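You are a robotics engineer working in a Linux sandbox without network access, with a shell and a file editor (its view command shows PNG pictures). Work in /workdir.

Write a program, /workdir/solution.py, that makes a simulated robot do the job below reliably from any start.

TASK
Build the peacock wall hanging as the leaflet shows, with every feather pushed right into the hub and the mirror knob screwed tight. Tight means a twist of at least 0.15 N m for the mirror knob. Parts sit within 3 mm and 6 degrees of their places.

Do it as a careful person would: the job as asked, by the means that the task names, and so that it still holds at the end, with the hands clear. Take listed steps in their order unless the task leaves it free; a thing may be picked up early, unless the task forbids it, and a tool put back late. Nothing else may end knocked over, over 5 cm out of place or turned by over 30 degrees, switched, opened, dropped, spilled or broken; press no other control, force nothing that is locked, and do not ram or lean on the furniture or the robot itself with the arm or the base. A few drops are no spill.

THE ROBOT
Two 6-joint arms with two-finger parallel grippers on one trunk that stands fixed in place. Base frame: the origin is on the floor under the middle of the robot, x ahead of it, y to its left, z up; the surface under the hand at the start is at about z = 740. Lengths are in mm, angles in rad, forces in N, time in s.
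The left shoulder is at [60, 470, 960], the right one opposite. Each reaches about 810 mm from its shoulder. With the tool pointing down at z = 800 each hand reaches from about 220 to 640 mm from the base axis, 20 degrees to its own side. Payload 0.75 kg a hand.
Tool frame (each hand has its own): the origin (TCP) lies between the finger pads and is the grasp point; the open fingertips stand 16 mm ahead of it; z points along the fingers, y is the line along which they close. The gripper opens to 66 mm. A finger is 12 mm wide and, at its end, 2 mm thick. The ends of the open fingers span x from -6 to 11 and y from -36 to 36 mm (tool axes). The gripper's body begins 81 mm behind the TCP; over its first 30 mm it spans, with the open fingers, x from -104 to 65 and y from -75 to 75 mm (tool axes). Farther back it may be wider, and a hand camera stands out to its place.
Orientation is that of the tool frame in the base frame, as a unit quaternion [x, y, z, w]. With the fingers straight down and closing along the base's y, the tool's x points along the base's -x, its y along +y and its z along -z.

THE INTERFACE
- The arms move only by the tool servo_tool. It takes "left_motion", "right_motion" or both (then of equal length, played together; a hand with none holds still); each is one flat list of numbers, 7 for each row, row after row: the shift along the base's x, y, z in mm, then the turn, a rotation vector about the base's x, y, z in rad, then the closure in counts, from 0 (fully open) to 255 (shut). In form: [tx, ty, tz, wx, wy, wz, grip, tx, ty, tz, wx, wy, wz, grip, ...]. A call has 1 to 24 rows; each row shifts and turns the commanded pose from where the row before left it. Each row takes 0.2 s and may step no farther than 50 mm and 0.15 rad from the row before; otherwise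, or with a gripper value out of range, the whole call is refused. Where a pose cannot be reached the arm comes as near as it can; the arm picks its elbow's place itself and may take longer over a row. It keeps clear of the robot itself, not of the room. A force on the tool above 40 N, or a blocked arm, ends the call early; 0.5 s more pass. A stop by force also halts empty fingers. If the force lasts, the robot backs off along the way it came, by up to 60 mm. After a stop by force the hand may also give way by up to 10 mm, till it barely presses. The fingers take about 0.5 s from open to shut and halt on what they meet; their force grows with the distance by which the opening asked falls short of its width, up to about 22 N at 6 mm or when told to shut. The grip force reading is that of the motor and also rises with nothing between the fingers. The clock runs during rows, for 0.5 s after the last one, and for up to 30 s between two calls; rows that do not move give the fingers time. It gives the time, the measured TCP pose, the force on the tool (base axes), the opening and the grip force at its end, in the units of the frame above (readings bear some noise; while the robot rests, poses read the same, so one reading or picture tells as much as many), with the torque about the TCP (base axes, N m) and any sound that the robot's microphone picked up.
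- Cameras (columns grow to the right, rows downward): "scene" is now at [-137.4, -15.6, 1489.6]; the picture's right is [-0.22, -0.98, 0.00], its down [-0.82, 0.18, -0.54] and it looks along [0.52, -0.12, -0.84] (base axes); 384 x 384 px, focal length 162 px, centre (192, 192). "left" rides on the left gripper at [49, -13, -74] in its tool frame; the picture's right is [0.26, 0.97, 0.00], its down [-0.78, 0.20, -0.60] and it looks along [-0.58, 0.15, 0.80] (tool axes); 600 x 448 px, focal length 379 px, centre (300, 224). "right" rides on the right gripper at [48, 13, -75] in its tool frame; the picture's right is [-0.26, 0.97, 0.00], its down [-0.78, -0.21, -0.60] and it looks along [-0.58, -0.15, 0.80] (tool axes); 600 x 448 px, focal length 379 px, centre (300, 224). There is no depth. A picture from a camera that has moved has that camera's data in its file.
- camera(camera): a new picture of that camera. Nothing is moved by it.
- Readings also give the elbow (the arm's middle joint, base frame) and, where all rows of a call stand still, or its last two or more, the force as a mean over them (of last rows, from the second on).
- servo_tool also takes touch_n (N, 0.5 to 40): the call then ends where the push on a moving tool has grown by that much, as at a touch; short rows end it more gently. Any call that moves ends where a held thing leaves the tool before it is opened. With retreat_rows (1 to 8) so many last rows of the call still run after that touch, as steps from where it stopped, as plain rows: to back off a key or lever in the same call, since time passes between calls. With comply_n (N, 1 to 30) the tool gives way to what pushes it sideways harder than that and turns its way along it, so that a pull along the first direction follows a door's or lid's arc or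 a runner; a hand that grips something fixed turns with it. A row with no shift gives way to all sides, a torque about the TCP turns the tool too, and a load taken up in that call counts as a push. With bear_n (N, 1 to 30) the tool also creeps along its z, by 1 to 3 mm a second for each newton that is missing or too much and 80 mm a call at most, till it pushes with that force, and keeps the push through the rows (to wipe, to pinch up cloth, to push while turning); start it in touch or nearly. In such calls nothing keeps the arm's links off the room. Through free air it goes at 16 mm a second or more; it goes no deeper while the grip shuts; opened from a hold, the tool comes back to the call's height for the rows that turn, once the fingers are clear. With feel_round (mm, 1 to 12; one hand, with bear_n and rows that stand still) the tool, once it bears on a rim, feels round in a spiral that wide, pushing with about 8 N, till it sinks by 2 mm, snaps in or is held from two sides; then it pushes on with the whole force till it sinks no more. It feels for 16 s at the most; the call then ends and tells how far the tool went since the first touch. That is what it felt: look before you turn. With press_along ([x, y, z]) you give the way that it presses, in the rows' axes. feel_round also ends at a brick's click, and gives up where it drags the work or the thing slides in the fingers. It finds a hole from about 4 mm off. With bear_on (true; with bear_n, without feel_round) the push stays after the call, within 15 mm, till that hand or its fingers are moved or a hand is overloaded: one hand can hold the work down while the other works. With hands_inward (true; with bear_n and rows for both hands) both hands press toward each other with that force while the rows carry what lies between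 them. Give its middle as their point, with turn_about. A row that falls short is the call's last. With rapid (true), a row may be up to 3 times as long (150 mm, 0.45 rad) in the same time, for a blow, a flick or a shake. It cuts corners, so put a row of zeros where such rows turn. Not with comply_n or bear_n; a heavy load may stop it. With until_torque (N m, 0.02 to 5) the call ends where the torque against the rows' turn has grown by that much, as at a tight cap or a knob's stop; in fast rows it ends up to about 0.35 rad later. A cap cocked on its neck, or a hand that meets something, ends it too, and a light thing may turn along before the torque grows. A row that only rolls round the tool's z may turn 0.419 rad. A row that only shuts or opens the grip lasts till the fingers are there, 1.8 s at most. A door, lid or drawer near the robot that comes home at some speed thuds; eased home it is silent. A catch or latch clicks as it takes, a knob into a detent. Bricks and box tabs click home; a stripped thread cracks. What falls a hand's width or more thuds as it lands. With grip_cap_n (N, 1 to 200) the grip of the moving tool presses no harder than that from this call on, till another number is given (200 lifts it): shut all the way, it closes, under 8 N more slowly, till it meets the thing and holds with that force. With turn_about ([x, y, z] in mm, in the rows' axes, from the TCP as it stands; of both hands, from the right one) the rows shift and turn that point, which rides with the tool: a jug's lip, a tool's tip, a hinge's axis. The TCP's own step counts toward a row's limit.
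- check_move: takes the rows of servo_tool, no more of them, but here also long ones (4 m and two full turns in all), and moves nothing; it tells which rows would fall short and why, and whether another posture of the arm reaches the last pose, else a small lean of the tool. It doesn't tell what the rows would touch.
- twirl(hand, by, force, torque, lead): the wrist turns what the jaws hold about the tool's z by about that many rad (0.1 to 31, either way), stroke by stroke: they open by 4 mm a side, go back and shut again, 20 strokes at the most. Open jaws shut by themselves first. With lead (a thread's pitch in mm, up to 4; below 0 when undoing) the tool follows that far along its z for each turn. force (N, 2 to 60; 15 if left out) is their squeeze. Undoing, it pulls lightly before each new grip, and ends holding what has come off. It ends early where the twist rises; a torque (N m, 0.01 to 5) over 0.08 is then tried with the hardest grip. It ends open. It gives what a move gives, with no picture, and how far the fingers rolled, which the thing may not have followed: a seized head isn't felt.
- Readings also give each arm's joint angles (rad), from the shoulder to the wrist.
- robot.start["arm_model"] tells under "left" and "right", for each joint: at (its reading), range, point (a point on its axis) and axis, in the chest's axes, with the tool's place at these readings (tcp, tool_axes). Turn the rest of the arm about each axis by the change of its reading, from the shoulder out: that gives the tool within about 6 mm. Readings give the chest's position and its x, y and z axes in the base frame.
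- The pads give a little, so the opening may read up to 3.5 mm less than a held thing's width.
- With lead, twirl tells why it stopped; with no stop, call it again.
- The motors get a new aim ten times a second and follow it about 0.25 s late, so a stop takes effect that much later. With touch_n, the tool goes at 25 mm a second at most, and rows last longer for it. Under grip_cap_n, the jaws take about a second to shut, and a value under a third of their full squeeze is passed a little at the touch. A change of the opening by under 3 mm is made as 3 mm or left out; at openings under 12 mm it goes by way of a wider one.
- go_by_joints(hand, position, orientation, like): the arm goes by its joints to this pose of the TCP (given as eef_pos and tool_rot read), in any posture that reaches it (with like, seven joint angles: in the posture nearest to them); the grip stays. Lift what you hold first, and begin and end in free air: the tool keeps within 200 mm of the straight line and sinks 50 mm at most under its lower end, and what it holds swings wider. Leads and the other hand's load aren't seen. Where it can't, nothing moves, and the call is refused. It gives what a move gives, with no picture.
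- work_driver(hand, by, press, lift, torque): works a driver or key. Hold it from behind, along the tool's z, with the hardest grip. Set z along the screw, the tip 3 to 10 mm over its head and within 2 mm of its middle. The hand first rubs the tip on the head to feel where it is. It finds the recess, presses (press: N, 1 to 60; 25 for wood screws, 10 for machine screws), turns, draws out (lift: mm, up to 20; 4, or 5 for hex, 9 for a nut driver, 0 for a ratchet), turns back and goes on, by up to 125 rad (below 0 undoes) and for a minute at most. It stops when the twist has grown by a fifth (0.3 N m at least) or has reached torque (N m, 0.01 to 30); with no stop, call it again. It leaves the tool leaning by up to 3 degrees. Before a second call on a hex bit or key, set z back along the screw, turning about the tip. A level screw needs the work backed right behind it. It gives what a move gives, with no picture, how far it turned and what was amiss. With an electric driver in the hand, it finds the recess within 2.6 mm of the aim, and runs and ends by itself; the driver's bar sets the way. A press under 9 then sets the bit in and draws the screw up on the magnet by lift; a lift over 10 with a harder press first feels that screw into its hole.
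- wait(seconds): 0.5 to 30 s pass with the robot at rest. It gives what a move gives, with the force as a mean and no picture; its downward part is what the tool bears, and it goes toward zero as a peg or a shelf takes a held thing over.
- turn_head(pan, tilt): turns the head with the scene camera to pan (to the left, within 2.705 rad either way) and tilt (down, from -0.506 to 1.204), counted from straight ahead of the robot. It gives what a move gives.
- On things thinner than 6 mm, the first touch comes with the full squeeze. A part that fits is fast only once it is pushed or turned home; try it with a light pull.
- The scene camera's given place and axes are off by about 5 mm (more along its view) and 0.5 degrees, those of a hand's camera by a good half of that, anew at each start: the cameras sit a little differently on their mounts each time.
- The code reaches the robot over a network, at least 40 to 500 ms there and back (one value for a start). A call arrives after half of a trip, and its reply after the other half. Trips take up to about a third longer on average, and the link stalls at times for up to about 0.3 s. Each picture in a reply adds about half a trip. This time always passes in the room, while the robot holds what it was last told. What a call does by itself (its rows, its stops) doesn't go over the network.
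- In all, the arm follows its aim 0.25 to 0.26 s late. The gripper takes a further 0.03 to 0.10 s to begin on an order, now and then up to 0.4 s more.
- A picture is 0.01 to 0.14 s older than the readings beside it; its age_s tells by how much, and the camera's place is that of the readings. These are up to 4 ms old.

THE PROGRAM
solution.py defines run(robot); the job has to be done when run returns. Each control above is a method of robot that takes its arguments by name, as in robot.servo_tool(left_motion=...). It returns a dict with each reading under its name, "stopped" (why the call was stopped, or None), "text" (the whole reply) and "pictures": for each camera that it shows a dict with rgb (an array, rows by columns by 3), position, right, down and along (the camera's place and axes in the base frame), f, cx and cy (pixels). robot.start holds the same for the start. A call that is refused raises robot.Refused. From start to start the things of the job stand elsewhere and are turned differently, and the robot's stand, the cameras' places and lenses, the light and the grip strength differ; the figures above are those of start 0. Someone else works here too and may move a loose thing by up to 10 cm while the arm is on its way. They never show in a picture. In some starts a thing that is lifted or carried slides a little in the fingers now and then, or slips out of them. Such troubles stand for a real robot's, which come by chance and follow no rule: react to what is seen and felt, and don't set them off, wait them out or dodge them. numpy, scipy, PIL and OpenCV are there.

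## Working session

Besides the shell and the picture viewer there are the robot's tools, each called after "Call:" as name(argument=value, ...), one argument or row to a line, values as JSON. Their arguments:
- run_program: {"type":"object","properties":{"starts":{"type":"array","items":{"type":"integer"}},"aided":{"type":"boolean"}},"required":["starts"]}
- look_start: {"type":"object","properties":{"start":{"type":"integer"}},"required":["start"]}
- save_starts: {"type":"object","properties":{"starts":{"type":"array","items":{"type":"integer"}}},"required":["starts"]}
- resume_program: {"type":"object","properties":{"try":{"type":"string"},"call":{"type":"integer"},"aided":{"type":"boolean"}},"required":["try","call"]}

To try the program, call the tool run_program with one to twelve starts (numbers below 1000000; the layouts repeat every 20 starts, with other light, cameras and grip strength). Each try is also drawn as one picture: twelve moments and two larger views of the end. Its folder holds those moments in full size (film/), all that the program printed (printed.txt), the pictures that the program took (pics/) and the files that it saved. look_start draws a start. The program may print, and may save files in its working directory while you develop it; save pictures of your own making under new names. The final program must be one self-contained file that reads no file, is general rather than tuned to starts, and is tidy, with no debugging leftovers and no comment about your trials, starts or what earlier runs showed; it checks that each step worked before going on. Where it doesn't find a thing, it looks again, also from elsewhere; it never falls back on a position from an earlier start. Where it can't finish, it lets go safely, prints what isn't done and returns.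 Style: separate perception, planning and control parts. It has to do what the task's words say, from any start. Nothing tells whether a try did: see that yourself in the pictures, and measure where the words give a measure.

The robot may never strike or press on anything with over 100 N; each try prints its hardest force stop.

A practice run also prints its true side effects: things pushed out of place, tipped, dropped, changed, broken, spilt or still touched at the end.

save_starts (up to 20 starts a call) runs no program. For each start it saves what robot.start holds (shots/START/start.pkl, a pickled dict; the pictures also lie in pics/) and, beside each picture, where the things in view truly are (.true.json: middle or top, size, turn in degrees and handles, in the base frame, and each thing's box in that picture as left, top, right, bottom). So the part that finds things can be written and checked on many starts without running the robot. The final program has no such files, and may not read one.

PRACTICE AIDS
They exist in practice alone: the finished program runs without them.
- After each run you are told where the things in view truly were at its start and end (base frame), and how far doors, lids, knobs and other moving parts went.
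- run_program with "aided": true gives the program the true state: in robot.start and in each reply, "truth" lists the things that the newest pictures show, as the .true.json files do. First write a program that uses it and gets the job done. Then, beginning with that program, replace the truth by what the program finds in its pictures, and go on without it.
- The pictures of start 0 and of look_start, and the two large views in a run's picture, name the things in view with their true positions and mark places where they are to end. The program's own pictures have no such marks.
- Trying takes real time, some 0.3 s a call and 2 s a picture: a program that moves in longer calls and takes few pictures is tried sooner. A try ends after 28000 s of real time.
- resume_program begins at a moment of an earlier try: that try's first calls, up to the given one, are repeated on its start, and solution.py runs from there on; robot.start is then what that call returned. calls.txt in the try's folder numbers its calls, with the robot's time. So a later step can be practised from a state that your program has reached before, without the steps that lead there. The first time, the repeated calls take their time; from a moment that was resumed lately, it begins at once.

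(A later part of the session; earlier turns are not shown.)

View /workdir/v/all_scene.png

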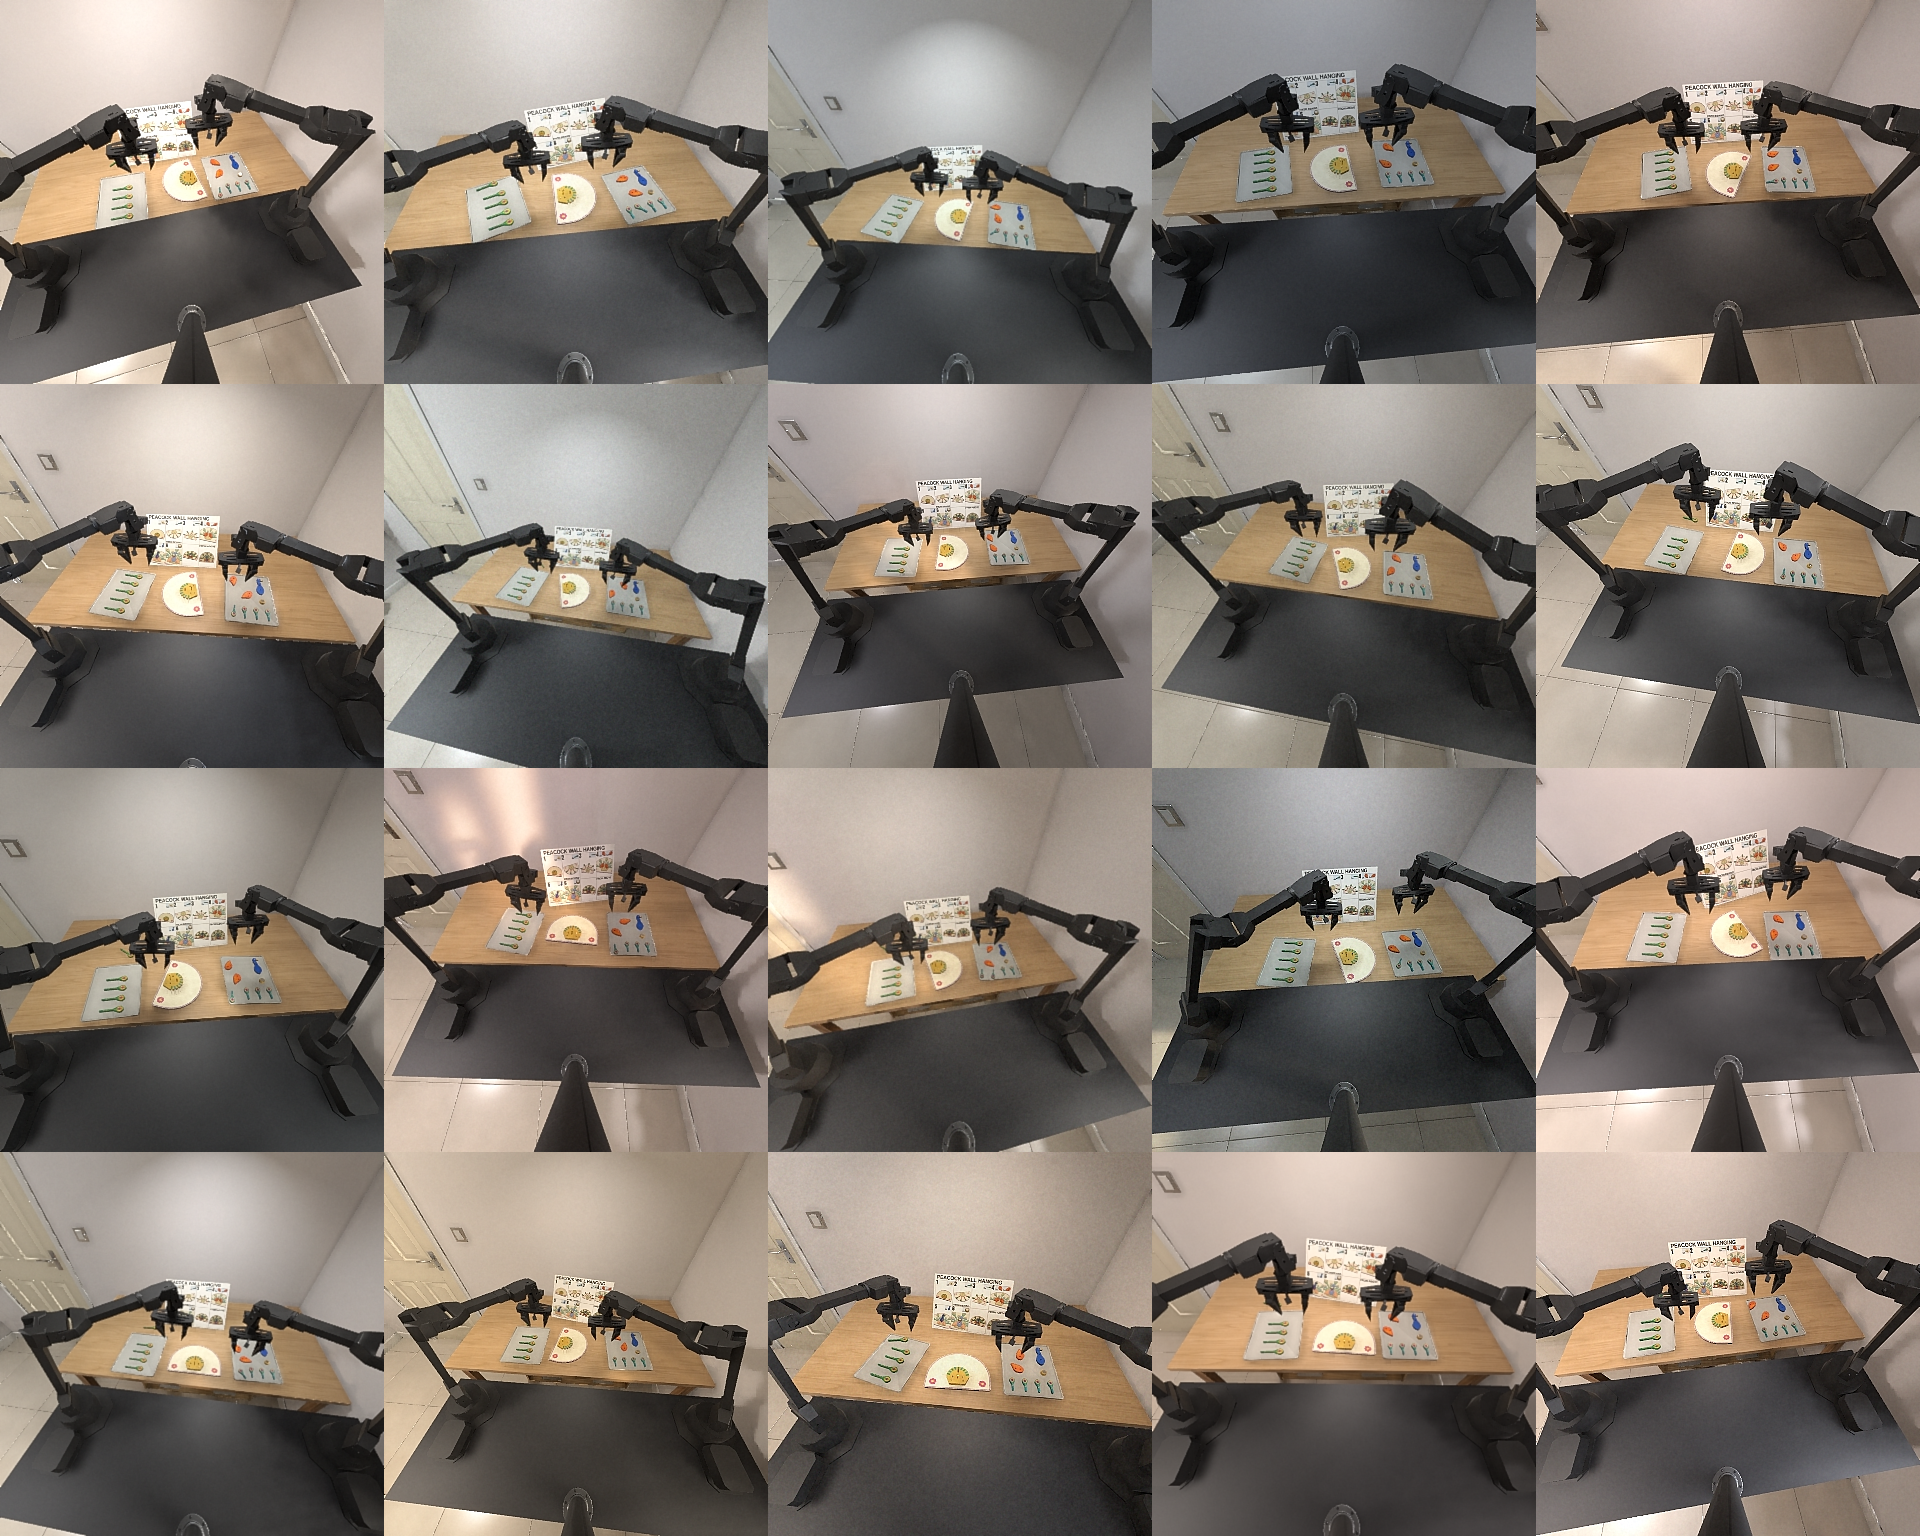

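```bash
cd /workdir; mkdir -p dev; cat > dev/base.py <<'EOF'
import numpy as np, pickle, json
from scipy.spatial.transform import Rotation as Rot
np.set_printoptions(precision=2, suppress=True, linewidth=160)
DOWN = np.diag([-1., 1., -1.])
def Rz(a): return Rot.from_rotvec([0,0,a]).as_matrix()
def Ry(a): return Rot.from_rotvec([0,a,0]).as_matrix()
def Rx(a): return Rot.from_rotvec([a,0,0]).as_matrix()
class Arm:
    def __init__(s, robot, name):
        s.r=robot; s.n=name; s.last=robot.start
        s.p=np.array(robot.start[name+'_eef_pos'],float)
        s.R=Rot.from_quat(robot.start[name+'_tool_rot']).as_matrix()
        s.g=0
    def meas(s):
        return np.array(s.last[s.n+'_eef_pos'],float), Rot.from_quat(s.last[s.n+'_tool_rot']).as_matrix()
    def go(s,p=None,R=None,g=None,step=30,rstep=0.12,hold=0,**kw):
        p=s.p if p is None else np.array(p,float); R=s.R if R is None else R
        if g is not None: s.g=g
        d=p-s.p; w=Rot.from_matrix(R@s.R.T).as_rotvec()
        n=int(max(1,np.ceil(np.linalg.norm(d)/step),np.ceil(np.linalg.norm(w)/rstep)))
        rows=[list(d/n)+list(w/n)+[s.g]]*n+[[0]*6+[s.g]]*hold
        for i in range(0,len(rows),24):
            s.last=s.r.servo_tool(**{s.n+'_motion':[float(v) for r in rows[i:i+24] for v in r]},**kw)
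            if s.last['stopped']: print('STOP',s.last['stopped']); break
        s.p=p; s.R=R
        mp,mR=s.meas()
        print(s.n,'cmd',p,'err',mp-p,np.degrees(Rot.from_matrix(mR@R.T).as_rotvec()),'F',s.last[s.n+'_ft_force'],'w',s.last[s.n+'_gripper_width'],'q',s.last[s.n+'_joint angles'],'t',s.last['time'], list(s.last['pictures']))
        return s.last
    def pic(s):
        r=s.r.camera(camera=s.n); return r
EOF
cat > dev/e1.py <<'EOF'
def run(robot):
    L=Arm(robot,'left'); R=Arm(robot,'right')
    r=R.go([300,-400,1000],DOWN)
    print(r['text']); print(r.keys())
    # leaflet
    L.go([400,30,1000],Ry(-0.3)@DOWN@Rz(0.0)); r=L.pic(); print(r['text']); print(r.keys(), r['pictures']['left'].keys())
    L.go([420,40,960],Rz(-0.28)@Ry(-0.45)@DOWN); L.pic()
    L.go([480,40,960],Rz(-0.28)@Ry(-0.5)@DOWN); L.pic()
    L.go([480,-60,960],Rz(-0.28)@Ry(-0.5)@DOWN); L.pic()
    L.go([480,-140,960],Rz(-0.28)@Ry(-0.5)@DOWN); L.pic()
    L.go([470,-140,880],Rz(-0.28)@Ry(-0.5)@DOWN); L.pic()
    L.go([470,-60,880],Rz(-0.28)@Ry(-0.5)@DOWN); L.pic()
    L.go([470,40,880],Rz(-0.28)@Ry(-0.5)@DOWN); L.pic()
    L.go([300,300,1000],DOWN)
    robot.camera(camera='scene')
EOF
cat dev/base.py dev/e1.py > solution.py
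```

```text
(no output)
```

Call:
run_program(
  starts=[0],
  aided=true,
)

```text
start 0: the program ran to its end; ended at 18 s after 19 calls; force stops 0; side effects: none; picture: runs/003_start0/film.png
truly, at the start (base frame, mm): peacock board middle [408.0, -76.0, 766.0], turned 9.0 degrees; long feather middle [252.0, 247.0, 750.0], turned -91.0 degrees; short feather middle [286.0, -267.0, 750.0], turned 167.0 degrees; long feather middle [310.0, 247.0, 750.0], turned -91.0 degrees; short feather middle [300.0, -322.0, 750.0], turned 0.0 degrees; long feather middle [368.0, 246.0, 750.0], turned -91.0 degrees; short feather middle [300.0, -378.0, 750.0], turned 0.0 degrees; long feather middle [426.0, 245.0, 750.0], turned -91.0 degrees; short feather middle [300.0, -434.0, 750.0], turned 0.0 degrees; long feather middle [645.0, 282.0, 745.0], turned -51.0 degrees; peacock wing middle [411.0, -301.0, 750.0], turned -90.0 degrees; peacock wing middle [499.0, -303.0, 750.0], turned -90.0 degrees; peacock body middle [477.0, -417.0, 750.0], turned -90.0 degrees; mirror knob middle [374.0, -416.0, 752.0], turned -90.0 degrees; long feather tray middle [368.0, 246.0, 746.0], turned -91.0 degrees; peacock piece tray middle [400.0, -350.0, 746.0], turned -90.0 degrees
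truly, at the end (base frame, mm): peacock board middle [408.0, -76.0, 766.0], turned 9.0 degrees; long feather middle [252.0, 247.0, 750.0], turned -91.0 degrees; long feather middle [310.0, 247.0, 750.0], turned -91.0 degrees; short feather middle [300.0, -322.0, 750.0], turned 0.0 degrees; long feather middle [368.0, 246.0, 750.0], turned -91.0 degrees; short feather middle [300.0, -378.0, 750.0], turned 0.0 degrees; long feather middle [426.0, 245.0, 750.0], turned -91.0 degrees; short feather middle [300.0, -434.0, 750.0], turned 0.0 degrees; long feather middle [645.0, 282.0, 745.0], turned -51.0 degrees; peacock wing middle [411.0, -301.0, 750.0], turned -90.0 degrees; peacock wing middle [499.0, -303.0, 750.0], turned -90.0 degrees; peacock body middle [477.0, -417.0, 750.0], turned -90.0 degrees; mirror knob middle [374.0, -416.0, 752.0], turned -90.0 degrees; peacock piece tray middle [400.0, -350.0, 746.0], turned -90.0 degrees; long feather tray middle [368.0, 246.0, 746.0], turned -91.0 degrees
0.8]
right_tool_rot: [0.003, 1.0, 0.004, -0.004]
right_ft_force: [4.6, 2.2, 0.6]
right_wrist_torque: [-0.08, 0.06, -0.07]
right_gripper_width: 66.0
right_gripper_force: 0.0
right_joint angles: [0.281, -0.333, 0.0, 2.114, 0.01, 1.367, 0.283]
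right_elbow: [20.0, -481.8, 1263.2]
right joints allow a turn about the tool's z of: [2.793, -3.316]
chest position: [-0.1, -0.0, 959.7]
chest axes: [[1.0, 0.0, 0.0], [0.0, 1.0, 0.0], [0.0, 0.0, 1.0]]
head pan, tilt: [-0.22, 1.004]
dict_keys(['stopped', 'text', 'time', 'left_eef_pos', 'left_tool_rot', 'left_ft_force', 'left_wrist_torque', 'left_gripper_width', 'left_gripper_force', 'left_joint angles', 'left_elbow', 'right_eef_pos', 'right_tool_rot', 'right_ft_force', 'right_wrist_torque', 'right_gripper_width', 'right_gripper_force', 'right_joint angles', 'right_elbow', "right joints allow a turn about the tool's z of", 'chest position', 'chest axes', 'head pan, tilt', 'truth', 'pictures'])
left cmd [ 400.   30. 1000.] err [-5.8  3.2 -2.2] [ 0.3   0.75 -0.42] F [-6.3, 10.5, -4.2] w 66.0 q [1.005, 0.6, 0.0, 0.918, -0.244, 1.473, 1.004] t 3.9 []
taken
dict_keys(['stopped', 'text', 'taken', 'truth', 'pictures']) dict_keys(['position', 'right', 'down', 'along', 'f', 'cx', 'cy', 'age_s', 'rgb'])
left cmd [420.  40. 960.] err [ -3.7  -1.4 -12.4] [0.54 1.34 0.08] F [7.0, -9.9, -0.3] w 66.0 q [0.976, 0.52, 0.0, 1.257, -0.309, 1.056, 0.805] t 5.4 []
left cmd [480.  40. 960.] err [-3.6  4.  -3.1] [-0.12  0.73 -0.27] F [-6.5, 8.7, -1.9] w 66.0 q [0.885, 0.599, 0.0, 1.108, -0.309, 1.04, 0.703] t 6.7 []
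left cmd [480. -60. 960.] err [-1.2 23.6 -2.6] [-0.28  0.39 -0.3 ] F [-3.8, 5.3, -1.0] w 66.0 q [0.97, 1.049, 0.0, 0.267, -0.304, 1.431, 0.668] t 8.5 []
left cmd [ 480. -140.  960.] err [ -1.6 104.   -8.3] [ 0.21  0.69 -0.18] F [-2.7, 4.4, 0.6] w 66.0 q [0.97, 1.066, 0.0, 0.248, -0.304, 1.445, 0.667] t 9.5 []
left cmd [ 470. -140.  880.] err [ -1.1 106.9 -16.5] [ 0.94  1.28 -0.38] F [9.3, -14.2, -0.2] w 66.0 q [0.981, 0.958, 0.0, 0.756, -0.344, 1.084, 0.799] t 11.0 []
left cmd [470. -60. 880.] err [ -4.3 101.7 -12.8] [ 0.55  1.12 -0.35] F [6.2, -9.7, -2.5] w 66.0 q [0.902, 0.679, 0.0, 1.272, -0.372, 0.827, 0.817] t 12.4 []
left cmd [470.  40. 880.] err [ -4.1 102.3  -8.1] [ 0.14  1.03 -0.22] F [6.2, -6.3, -1.4] w 66.0 q [0.759, 0.442, 0.0, 1.681, -0.368, 0.618, 0.733] t 14.1 []
left cmd [ 300.  300. 1000.] err [-0.1 99.7  4.8] [-1.03 -0.46 -0.34] F [4.0, -2.0, 1.4] w 66.0 q [0.272, -0.349, 0.0, 2.114, 0.016, 1.367, 0.264] t 17.4 []
```

```bash
cd /workdir; ls runs/003_start0 runs/003_start0/pics runs/003_start0/film; cat runs/003_start0/calls.txt; head -20 runs/003_start0/printed.txt
cat > dev/mont.py <<'EOF'
import sys
from PIL import Image, ImageDraw
def mont(files,out,cols=3,scale=1.0,rot=0,crop=None):
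    ims=[Image.open(f).convert('RGB') for f in files]
    if crop: ims=[i.crop(crop) for i in ims]
    if rot: ims=[i.rotate(rot) for i in ims]
    ims=[i.resize((int(i.width*scale),int(i.height*scale)),Image.LANCZOS) for i in ims]
    w=max(i.width for i in ims);h=max(i.height for i in ims)
    cols=min(cols,len(ims))
    W=Image.new('RGB',(w*cols,h*((len(ims)+cols-1)//cols)))
    for k,i in enumerate(ims):
        ImageDraw.Draw(i).text((3,3),files[k].split('/')[-1],fill=(255,0,0))
        W.paste(i,(w*(k%cols),h*(k//cols)))
    W.save(out)
if __name__=='__main__':
    import argparse
    a=argparse.ArgumentParser(); a.add_argument('f',nargs='+'); a.add_argument('-o',default='v/m.png'); a.add_argument('-c',type=int,default=3); a.add_argument('-s',type=float,default=1); a.add_argument('-r',type=int,default=0); a.add_argument('--crop',type=int,nargs=4)
    a=a.parse_args(); mont(a.f,a.o,a.c,a.s,a.r,a.crop)
EOF
python3 dev/mont.py runs/003_start0/pics/*left.png -r 180
```

```text
runs/003_start0:
calls.txt
film
film.png
pics
printed.txt
solution.py

runs/003_start0/film:
00_0s.png
01_0s.png
02_5s.png
03_5s.png
04_11s.png
05_11s.png
06_17s.png
07_17s.png
08_18s.png
09_18s.png
10_18s.png
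11_18s.png

runs/003_start0/pics:
000_left.json
000_left.png
000_right.json
000_right.png
000_scene.json
000_scene.png
003_left.json
003_left.png
006_left.json
006_left.png
008_left.json
008_left.png
010_left.json
010_left.png
012_left.json
012_left.png
015_left.json
015_left.png
017_left.json
017_left.png
019_left.json
019_left.png
022_scene.json
022_scene.png
1 2.2 s servo_tool
2 3.9 s servo_tool
3 4.1 s camera
4 5.4 s servo_tool
5 5.6 s camera
6 6.7 s servo_tool
7 6.8 s camera
8 8.5 s servo_tool
9 8.6 s camera
10 9.5 s servo_tool
11 9.7 s camera
12 11.0 s servo_tool
13 11.1 s camera
14 12.4 s servo_tool
15 12.6 s camera
16 14.1 s servo_tool
17 14.3 s camera
18 17.4 s servo_tool
19 17.6 s camera
right cmd [ 300. -400. 1000.] err [0.2 1.5 0.8] [ 0.46  0.46 -0.34] F [4.6, 2.2, 0.6] w 66.0 q [0.281, -0.333, 0.0, 2.114, 0.01, 1.367, 0.283] t 2.2 []
time: 2.2
left_eef_pos: [276.2, 85.9, 1052.2]
left_tool_rot: [0.002, 1.0, 0.01, -0.005]
left_ft_force: [1.7, -2.1, 1.4]
left_wrist_torque: [0.05, 0.03, 0.0]
left_gripper_width: 66.0
left_gripper_force: 0.1
left_joint angles: [1.058, 0.302, 0.0, 1.192, 0.002, 1.67, 1.052]
left_elbow: [131.8, 342.9, 1228.9]
right_eef_pos: [300.2, -398.5, 1000.8]
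right_tool_rot: [0.003, 1.0, 0.004, -0.004]
right_ft_force: [4.6, 2.2, 0.6]
right_wrist_torque: [-0.08, 0.06, -0.07]
right_gripper_width: 66.0
right_gripper_force: 0.0
right_joint angles: [0.281, -0.333, 0.0, 2.114, 0.01, 1.367, 0.283]
right_elbow: [20.0, -481.8, 1263.2]
right joints allow a turn about the tool's z of: [2.793, -3.316]
chest position: [-0.1, -0.0, 959.7]
```

View /workdir/v/m.png

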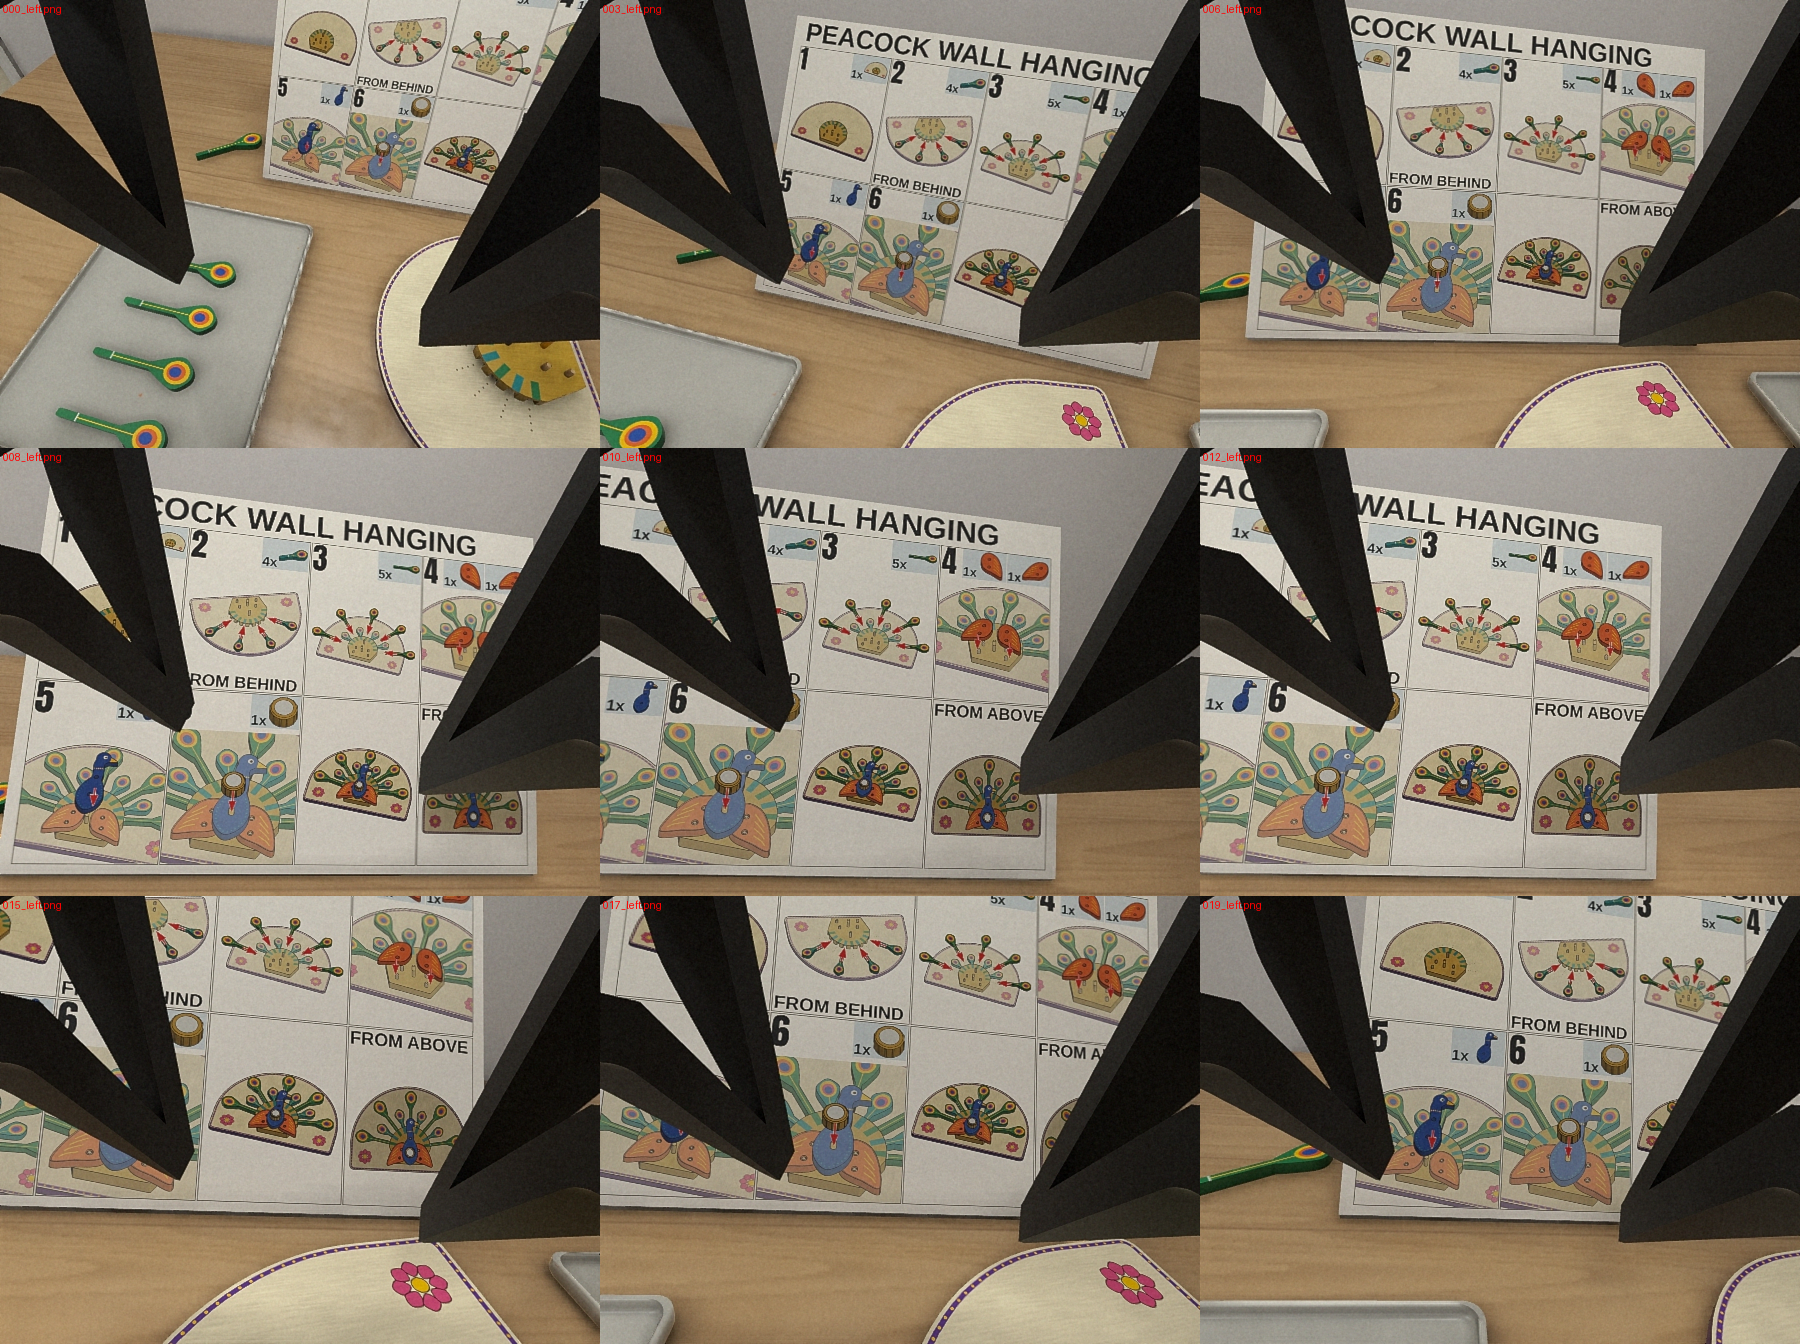

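View /workdir/runs/003_start0/film.png

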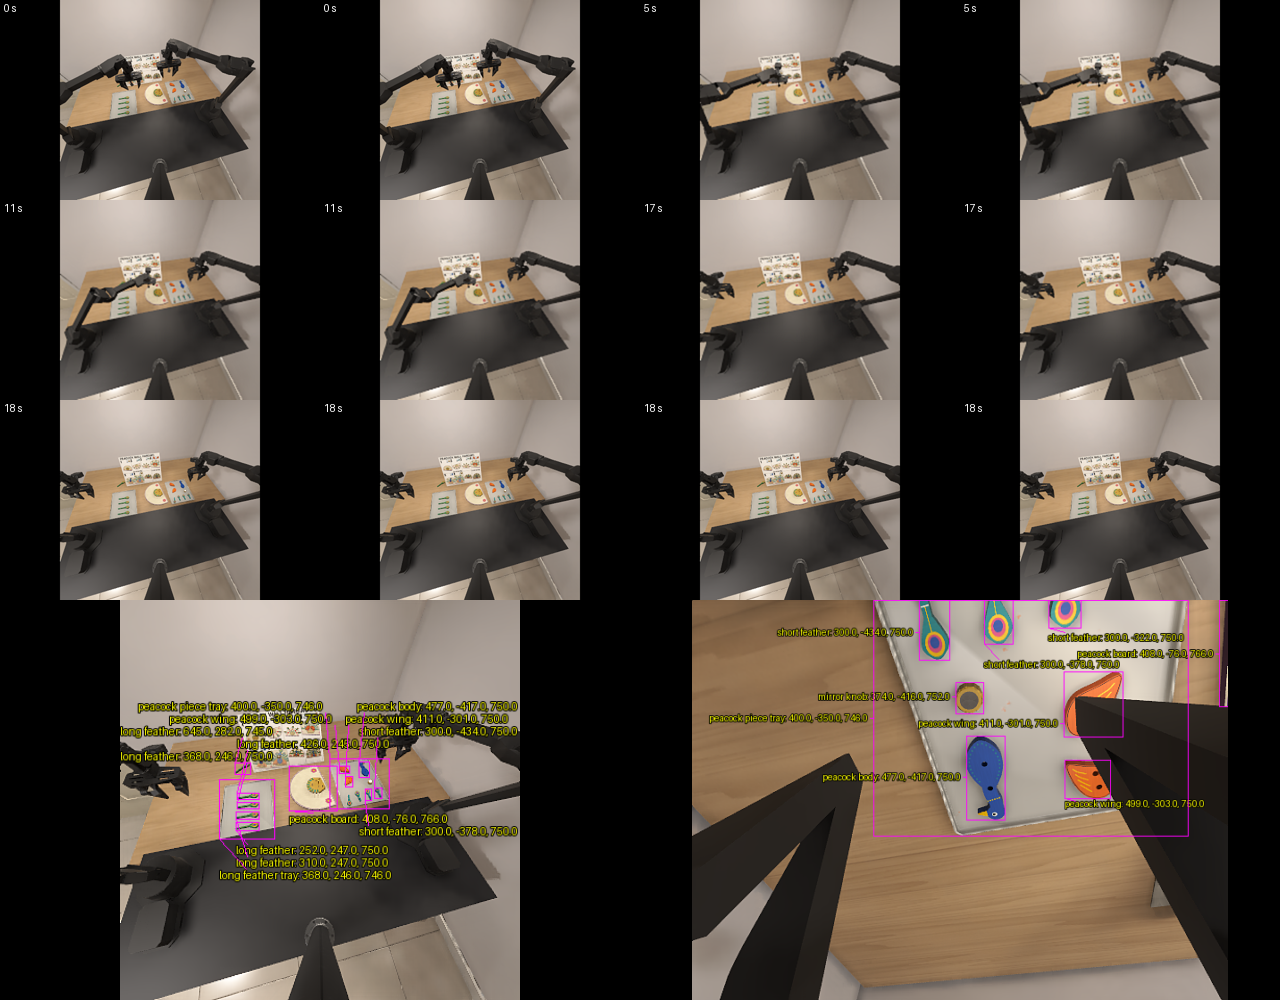

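```bash
cd /workdir; cat > dev/e2.py <<'EOF'
def run(robot):
    L=Arm(robot,'left'); R=Arm(robot,'right')
    L.go([300,300,1000],DOWN)
    # right tray
    for p in [(300,-350,900),(280,-330,830),(330,-400,830),(370,-400,800),(400,-300,800),(480,-300,800),(470,-417,810)]:
        R.go(p,Rz(0.28)@Ry(0.3)@DOWN); R.pic()
    R.go([400,-250,920])
    # board from above
    R.go([400,-90,920],Rz(0.28)@Ry(0.55)@DOWN); R.pic()
    R.go([400,-110,840],Rz(0.28)@Ry(0.55)@DOWN); R.pic()
    R.go([400,-110,840],Rz(0.28)@DOWN); R.pic()
    R.go([400,-110,840],Rz(1.2)@DOWN); R.pic()
    R.go([400,-110,830],Rz(2.0)@DOWN); R.pic()
    R.go([400,-110,830],Rz(0.5)@DOWN); 
    R.go([400,-90,830],Rz(-0.6)@DOWN); R.pic()
    R.go([400,-70,820],Rz(-1.2)@DOWN); R.pic()
    R.go([400,-70,900],Rz(0)@DOWN)
    R.go([300,-400,1000],DOWN)
    # left from fan side
    L.go([380,30,880],Rz(-1.57-0.28)@Ry(-0.3)@DOWN); L.pic()
    L.go([400,-10,800],Rz(-1.57-0.28)@Ry(-0.5)@DOWN); L.pic()
    L.go([400,-40,785],Rz(-1.57-0.28)@Ry(-0.6)@DOWN); L.pic()
    L.go([350,-50,785],Rz(-0.9-0.28)@Ry(-0.6)@DOWN); L.pic()
    L.go([350,-50,900])
    L.go([330,250,900],Rz(-0.28)@Ry(0.4)@DOWN); L.pic()
    L.go([330,250,820],Rz(-0.28)@Ry(0.5)@DOWN); L.pic()
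    L.go([330,250,800],Rz(-0.28)@Ry(-0.4)@DOWN); L.pic()
    L.go([300,300,1000],DOWN)
EOF
cat dev/base.py dev/e2.py > solution.py
```

```text
(no output)
```

Call:
run_program(
  starts=[0],
  aided=true,
)

```text
start 0: the program ran to its end; ended at 60 s after 49 calls; force stops 0; side effects: none; picture: runs/004_start0/film.png
truly, at the start (base frame, mm): peacock board middle [408.0, -76.0, 766.0], turned 9.0 degrees; long feather middle [252.0, 247.0, 750.0], turned -91.0 degrees; short feather middle [286.0, -267.0, 750.0], turned 167.0 degrees; long feather middle [310.0, 247.0, 750.0], turned -91.0 degrees; short feather middle [300.0, -322.0, 750.0], turned 0.0 degrees; long feather middle [368.0, 246.0, 750.0], turned -91.0 degrees; short feather middle [300.0, -378.0, 750.0], turned 0.0 degrees; long feather middle [426.0, 245.0, 750.0], turned -91.0 degrees; short feather middle [300.0, -434.0, 750.0], turned 0.0 degrees; long feather middle [645.0, 282.0, 745.0], turned -51.0 degrees; peacock wing middle [411.0, -301.0, 750.0], turned -90.0 degrees; peacock wing middle [499.0, -303.0, 750.0], turned -90.0 degrees; peacock body middle [477.0, -417.0, 750.0], turned -90.0 degrees; mirror knob middle [374.0, -416.0, 752.0], turned -90.0 degrees; long feather tray middle [368.0, 246.0, 746.0], turned -91.0 degrees; peacock piece tray middle [400.0, -350.0, 746.0], turned -90.0 degrees
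truly, at the end (base frame, mm): peacock board middle [408.0, -76.0, 766.0], turned 9.0 degrees; long feather middle [252.0, 247.0, 750.0], turned -91.0 degrees; long feather middle [310.0, 247.0, 750.0], turned -91.0 degrees; short feather middle [300.0, -322.0, 750.0], turned 0.0 degrees; long feather middle [368.0, 246.0, 750.0], turned -91.0 degrees; short feather middle [300.0, -378.0, 750.0], turned 0.0 degrees; long feather middle [426.0, 245.0, 750.0], turned -91.0 degrees; short feather middle [300.0, -434.0, 750.0], turned 0.0 degrees; long feather middle [645.0, 282.0, 745.0], turned -51.0 degrees; peacock wing middle [411.0, -301.0, 750.0], turned -90.0 degrees; peacock wing middle [499.0, -303.0, 750.0], turned -90.0 degrees; peacock body middle [477.0, -417.0, 750.0], turned -90.0 degrees; mirror knob middle [374.0, -416.0, 752.0], turned -90.0 degrees; long feather tray middle [368.0, 246.0, 746.0], turned -91.0 degrees; peacock piece tray middle [400.0, -350.0, 746.0], turned -90.0 degrees
ght cmd [ 400. -110.  840.] err [ -8.4 -12.4  -8.5] [ 0.01  1.81 -0.36] F [-1.6, -0.9, -2.4] w 66.0 q [0.799, 0.607, 0.0, 1.454, 0.024, 1.103, -0.407] t 23.9 []
right cmd [ 400. -110.  830.] err [ -6.5 -10.8  -0.3] [ 0.02  2.57 -0.51] F [-5.7, -6.0, 1.4] w 66.0 q [0.796, 0.623, 0.0, 1.433, 0.035, 1.119, -1.211] t 26.2 []
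right cmd [ 400. -110.  830.] err [ -3.8 -13.6 -10.1] [0.25 0.42 0.17] F [4.8, 4.8, -2.9] w 66.0 q [0.798, 0.623, 0.0, 1.47, 0.01, 1.054, 0.288] t 29.6 []
right cmd [400. -90. 830.] err [ -3.  -14.3  -0.6] [-0.96 -0.78  0.3 ] F [-4.5, -6.8, 1.0] w 66.0 q [0.834, 0.651, 0.0, 1.382, -0.023, 1.11, 1.438] t 32.3 []
right cmd [400. -70. 820.] err [ -2.9 -14.8  -1.5] [-2.17 -0.32  0.2 ] F [-4.8, -6.5, 0.7] w 66.0 q [0.864, 0.73, 0.0, 1.274, -0.031, 1.162, 2.072] t 34.4 []
right cmd [400. -70. 900.] err [ -6.7 -11.5 -15.6] [-1.38  0.46 -0.34] F [-0.2, 0.5, -3.0] w 66.0 q [0.866, 0.642, 0.0, 1.199, -0.01, 1.323, 0.871] t 37.3 []
right cmd [ 300. -400. 1000.] err [-0.2 -6.4  2.6] [ 0.57 -0.69 -0.11] F [4.8, 2.1, 0.1] w 66.0 q [0.255, -0.356, 0.0, 2.126, 0.007, 1.358, 0.253] t 40.3 []
left cmd [380.  30. 880.] err [-1.   5.9 -1.3] [0.82 2.19 0.1 ] F [-6.6, 7.5, -1.4] w 66.0 q [0.838, 0.641, 0.0, 1.253, 0.298, 1.138, -1.117] t 44.2 []
left cmd [400. -10. 800.] err [-6.8  4.1 -2.3] [ 1.26  2.32 -0.92] F [-7.7, 8.0, 2.1] w 66.0 q [0.812, 0.866, 0.0, 1.173, 0.552, 0.96, -1.333] t 45.8 []
left cmd [400. -40. 785.] err [-1.9  6.3 -3.6] [ 1.13  2.16 -0.21] F [-7.2, 8.0, 2.7] w 66.0 q [0.815, 0.963, 0.0, 1.077, 0.672, 0.927, -1.393] t 47.3 []
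left cmd [350. -50. 785.] err [ -3.1   6.5 -13.5] [ 0.95  1.99 -0.93] F [6.0, -8.3, -4.6] w 66.0 q [1.023, 0.775, 0.0, 1.496, 0.367, 0.33, -0.48] t 49.4 []
left cmd [350. -50. 900.] err [ -2.6   7.5 -20. ] [ 1.51  2.09 -0.66] F [0.4, 0.9, -4.3] w 66.0 q [1.023, 0.574, 0.0, 1.449, 0.204, 0.578, -0.304] t 51.0 []
left cmd [330. 250. 900.] err [-1.7 -2.6 -1.4] [-0.63  0.47 -0.12] F [6.7, -5.0, -1.3] w 66.0 q [0.613, 0.34, 0.0, 1.717, 0.141, 1.466, 0.284] t 53.9 []
left cmd [330. 250. 820.] err [-2.3 -0.4  6. ] [-0.78  0.21  0.36] F [-2.1, 1.1, 1.6] w 66.0 q [0.595, 0.525, 0.0, 1.726, 0.166, 1.368, 0.243] t 55.4 []
left cmd [330. 250. 800.] err [-0.7  3.3  2.4] [-0.44  0.75  0.22] F [4.1, -3.5, -2.8] w 66.0 q [0.778, 0.201, 0.0, 2.384, -0.707, 0.269, 1.161] t 58.0 []
left cmd [ 300.  300. 1000.] err [-2.4 -1.3 -2.2] [ 0.    0.69 -0.46] F [-0.8, -1.1, -4.0] w 66.0 q [0.62, -0.187, 0.0, 1.988, 0.007, 1.353, 0.607] t 60.2 []
```

```bash
cd /workdir; head -14 runs/004_start0/printed.txt; ls runs/004_start0/pics/*.png | tr '\n' ' '; F=(runs/004_start0/pics/*right.png); python3 dev/mont.py ${F[@]:1:6} -r 180 -o v/m.png;  python3 dev/mont.py ${F[@]:8:6} -r 180 -o v/m2.png; F=(runs/004_start0/pics/*left.png); python3 dev/mont.py ${F[@]:2:6} -r 180 -o v/m3.png
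```

```text
left cmd [ 300.  300. 1000.] err [ 1.3 -0.9  2.9] [-0.34  0.23 -0.11] F [4.3, -4.3, 1.1] w 66.0 q [0.613, -0.188, 0.0, 1.972, 0.007, 1.36, 0.607] t 2.2 []
right cmd [ 300. -350.  900.] err [-1.2  1.6  7.4] [ 0.86 -0.23 -0.59] F [0.1, 0.8, 2.1] w 66.0 q [0.428, 0.035, 0.0, 2.096, 0.061, 1.299, 0.129] t 4.7 []
right cmd [ 280. -330.  830.] err [-0.4 -3.1  6.6] [ 0.93 -0.22 -0.14] F [2.1, -0.7, 2.6] w 66.0 q [0.499, 0.164, 0.0, 2.22, 0.089, 1.04, 0.162] t 6.1 []
right cmd [ 330. -400.  830.] err [-5.1 -1.   4.2] [ 0.78  0.21 -0.71] F [-4.2, -1.2, 1.0] w 66.0 q [0.248, 0.22, 0.0, 2.15, 0.01, 1.073, -0.03] t 7.6 []
right cmd [ 370. -400.  800.] err [-8.2 -0.5  4.9] [ 0.89  0.47 -0.49] F [-4.8, -0.7, 1.8] w 66.0 q [0.225, 0.382, 0.0, 2.018, 0.002, 1.049, -0.051] t 8.8 []
right cmd [ 400. -300.  800.] err [-5.8 -3.7  2.6] [ 0.75  0.34 -0.  ] F [-4.2, -2.7, 1.1] w 66.0 q [0.431, 0.532, 0.0, 1.747, 0.063, 1.161, 0.115] t 10.5 []
right cmd [ 480. -300.  800.] err [-6.6 -0.6  2. ] [ 0.64  0.55 -0.57] F [-6.9, -2.0, 1.3] w 66.0 q [0.37, 0.738, 0.0, 1.353, 0.044, 1.354, 0.08] t 12.0 []
right cmd [ 470. -417.  810.] err [-4.6 -1.4 -5.9] [ 0.83  1.4  -0.85] F [6.2, 1.2, -2.8] w 66.0 q [0.138, 0.635, 0.0, 1.548, -0.023, 1.278, -0.122] t 13.7 []
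right cmd [ 400. -250.  920.] err [-6.  -2.2 -8.2] [-0.11  1.51 -0.01] F [0.3, 0.9, -3.9] w 66.0 q [0.536, 0.431, 0.0, 1.503, 0.086, 1.524, 0.236] t 16.1 []
right cmd [400. -90. 920.] err [ -1.1 -11.9   0. ] [ 0.36 -0.78 -0.34] F [-6.8, -6.8, -0.1] w 66.0 q [0.735, 1.073, 0.0, 0.36, 0.283, 2.176, 0.565] t 18.1 []
right cmd [ 400. -110.  840.] err [-4.  -9.9 -9.6] [-0.46  0.17 -0.63] F [9.5, 9.6, -2.5] w 66.0 q [0.716, 1.018, 0.0, 0.777, 0.232, 1.854, 0.452] t 19.6 []
right cmd [ 400. -110.  840.] err [ -4.  -12.6  -8.9] [0.02 0.7  0.17] F [6.2, 6.7, -2.3] w 66.0 q [0.798, 0.609, 0.0, 1.45, 0.01, 1.091, 0.51] t 21.4 []
right cmd [ 400. -110.  840.] err [ -8.4 -12.4  -8.5] [ 0.01  1.81 -0.36] F [-1.6, -0.9, -2.4] w 66.0 q [0.799, 0.607, 0.0, 1.454, 0.024, 1.103, -0.407] t 23.9 []
right cmd [ 400. -110.  830.] err [ -6.5 -10.8  -0.3] [ 0.02  2.57 -0.51] F [-5.7, -6.0, 1.4] w 66.0 q [0.796, 0.623, 0.0, 1.433, 0.035, 1.119, -1.211] t 26.2 []
runs/004_start0/pics/000_left.png runs/004_start0/pics/000_right.png runs/004_start0/pics/000_scene.png runs/004_start0/pics/003_right.png runs/004_start0/pics/006_right.png runs/004_start0/pics/008_right.png runs/004_start0/pics/010_right.png runs/004_start0/pics/012_right.png runs/004_start0/pics/015_right.png runs/004_start0/pics/017_right.png runs/004_start0/pics/021_right.png runs/004_start0/pics/023_right.png runs/004_start0/pics/025_right.png runs/004_start0/pics/028_right.png runs/004_start0/pics/030_right.png runs/004_start0/pics/034_right.png runs/004_start0/pics/036_right.png runs/004_start0/pics/042_left.png runs/004_start0/pics/044_left.png runs/004_start0/pics/046_left.png runs/004_start0/pics/049_left.png runs/004_start0/pics/052_left.png runs/004_start0/pics/055_left.png runs/004_start0/pics/057_left.png 
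```

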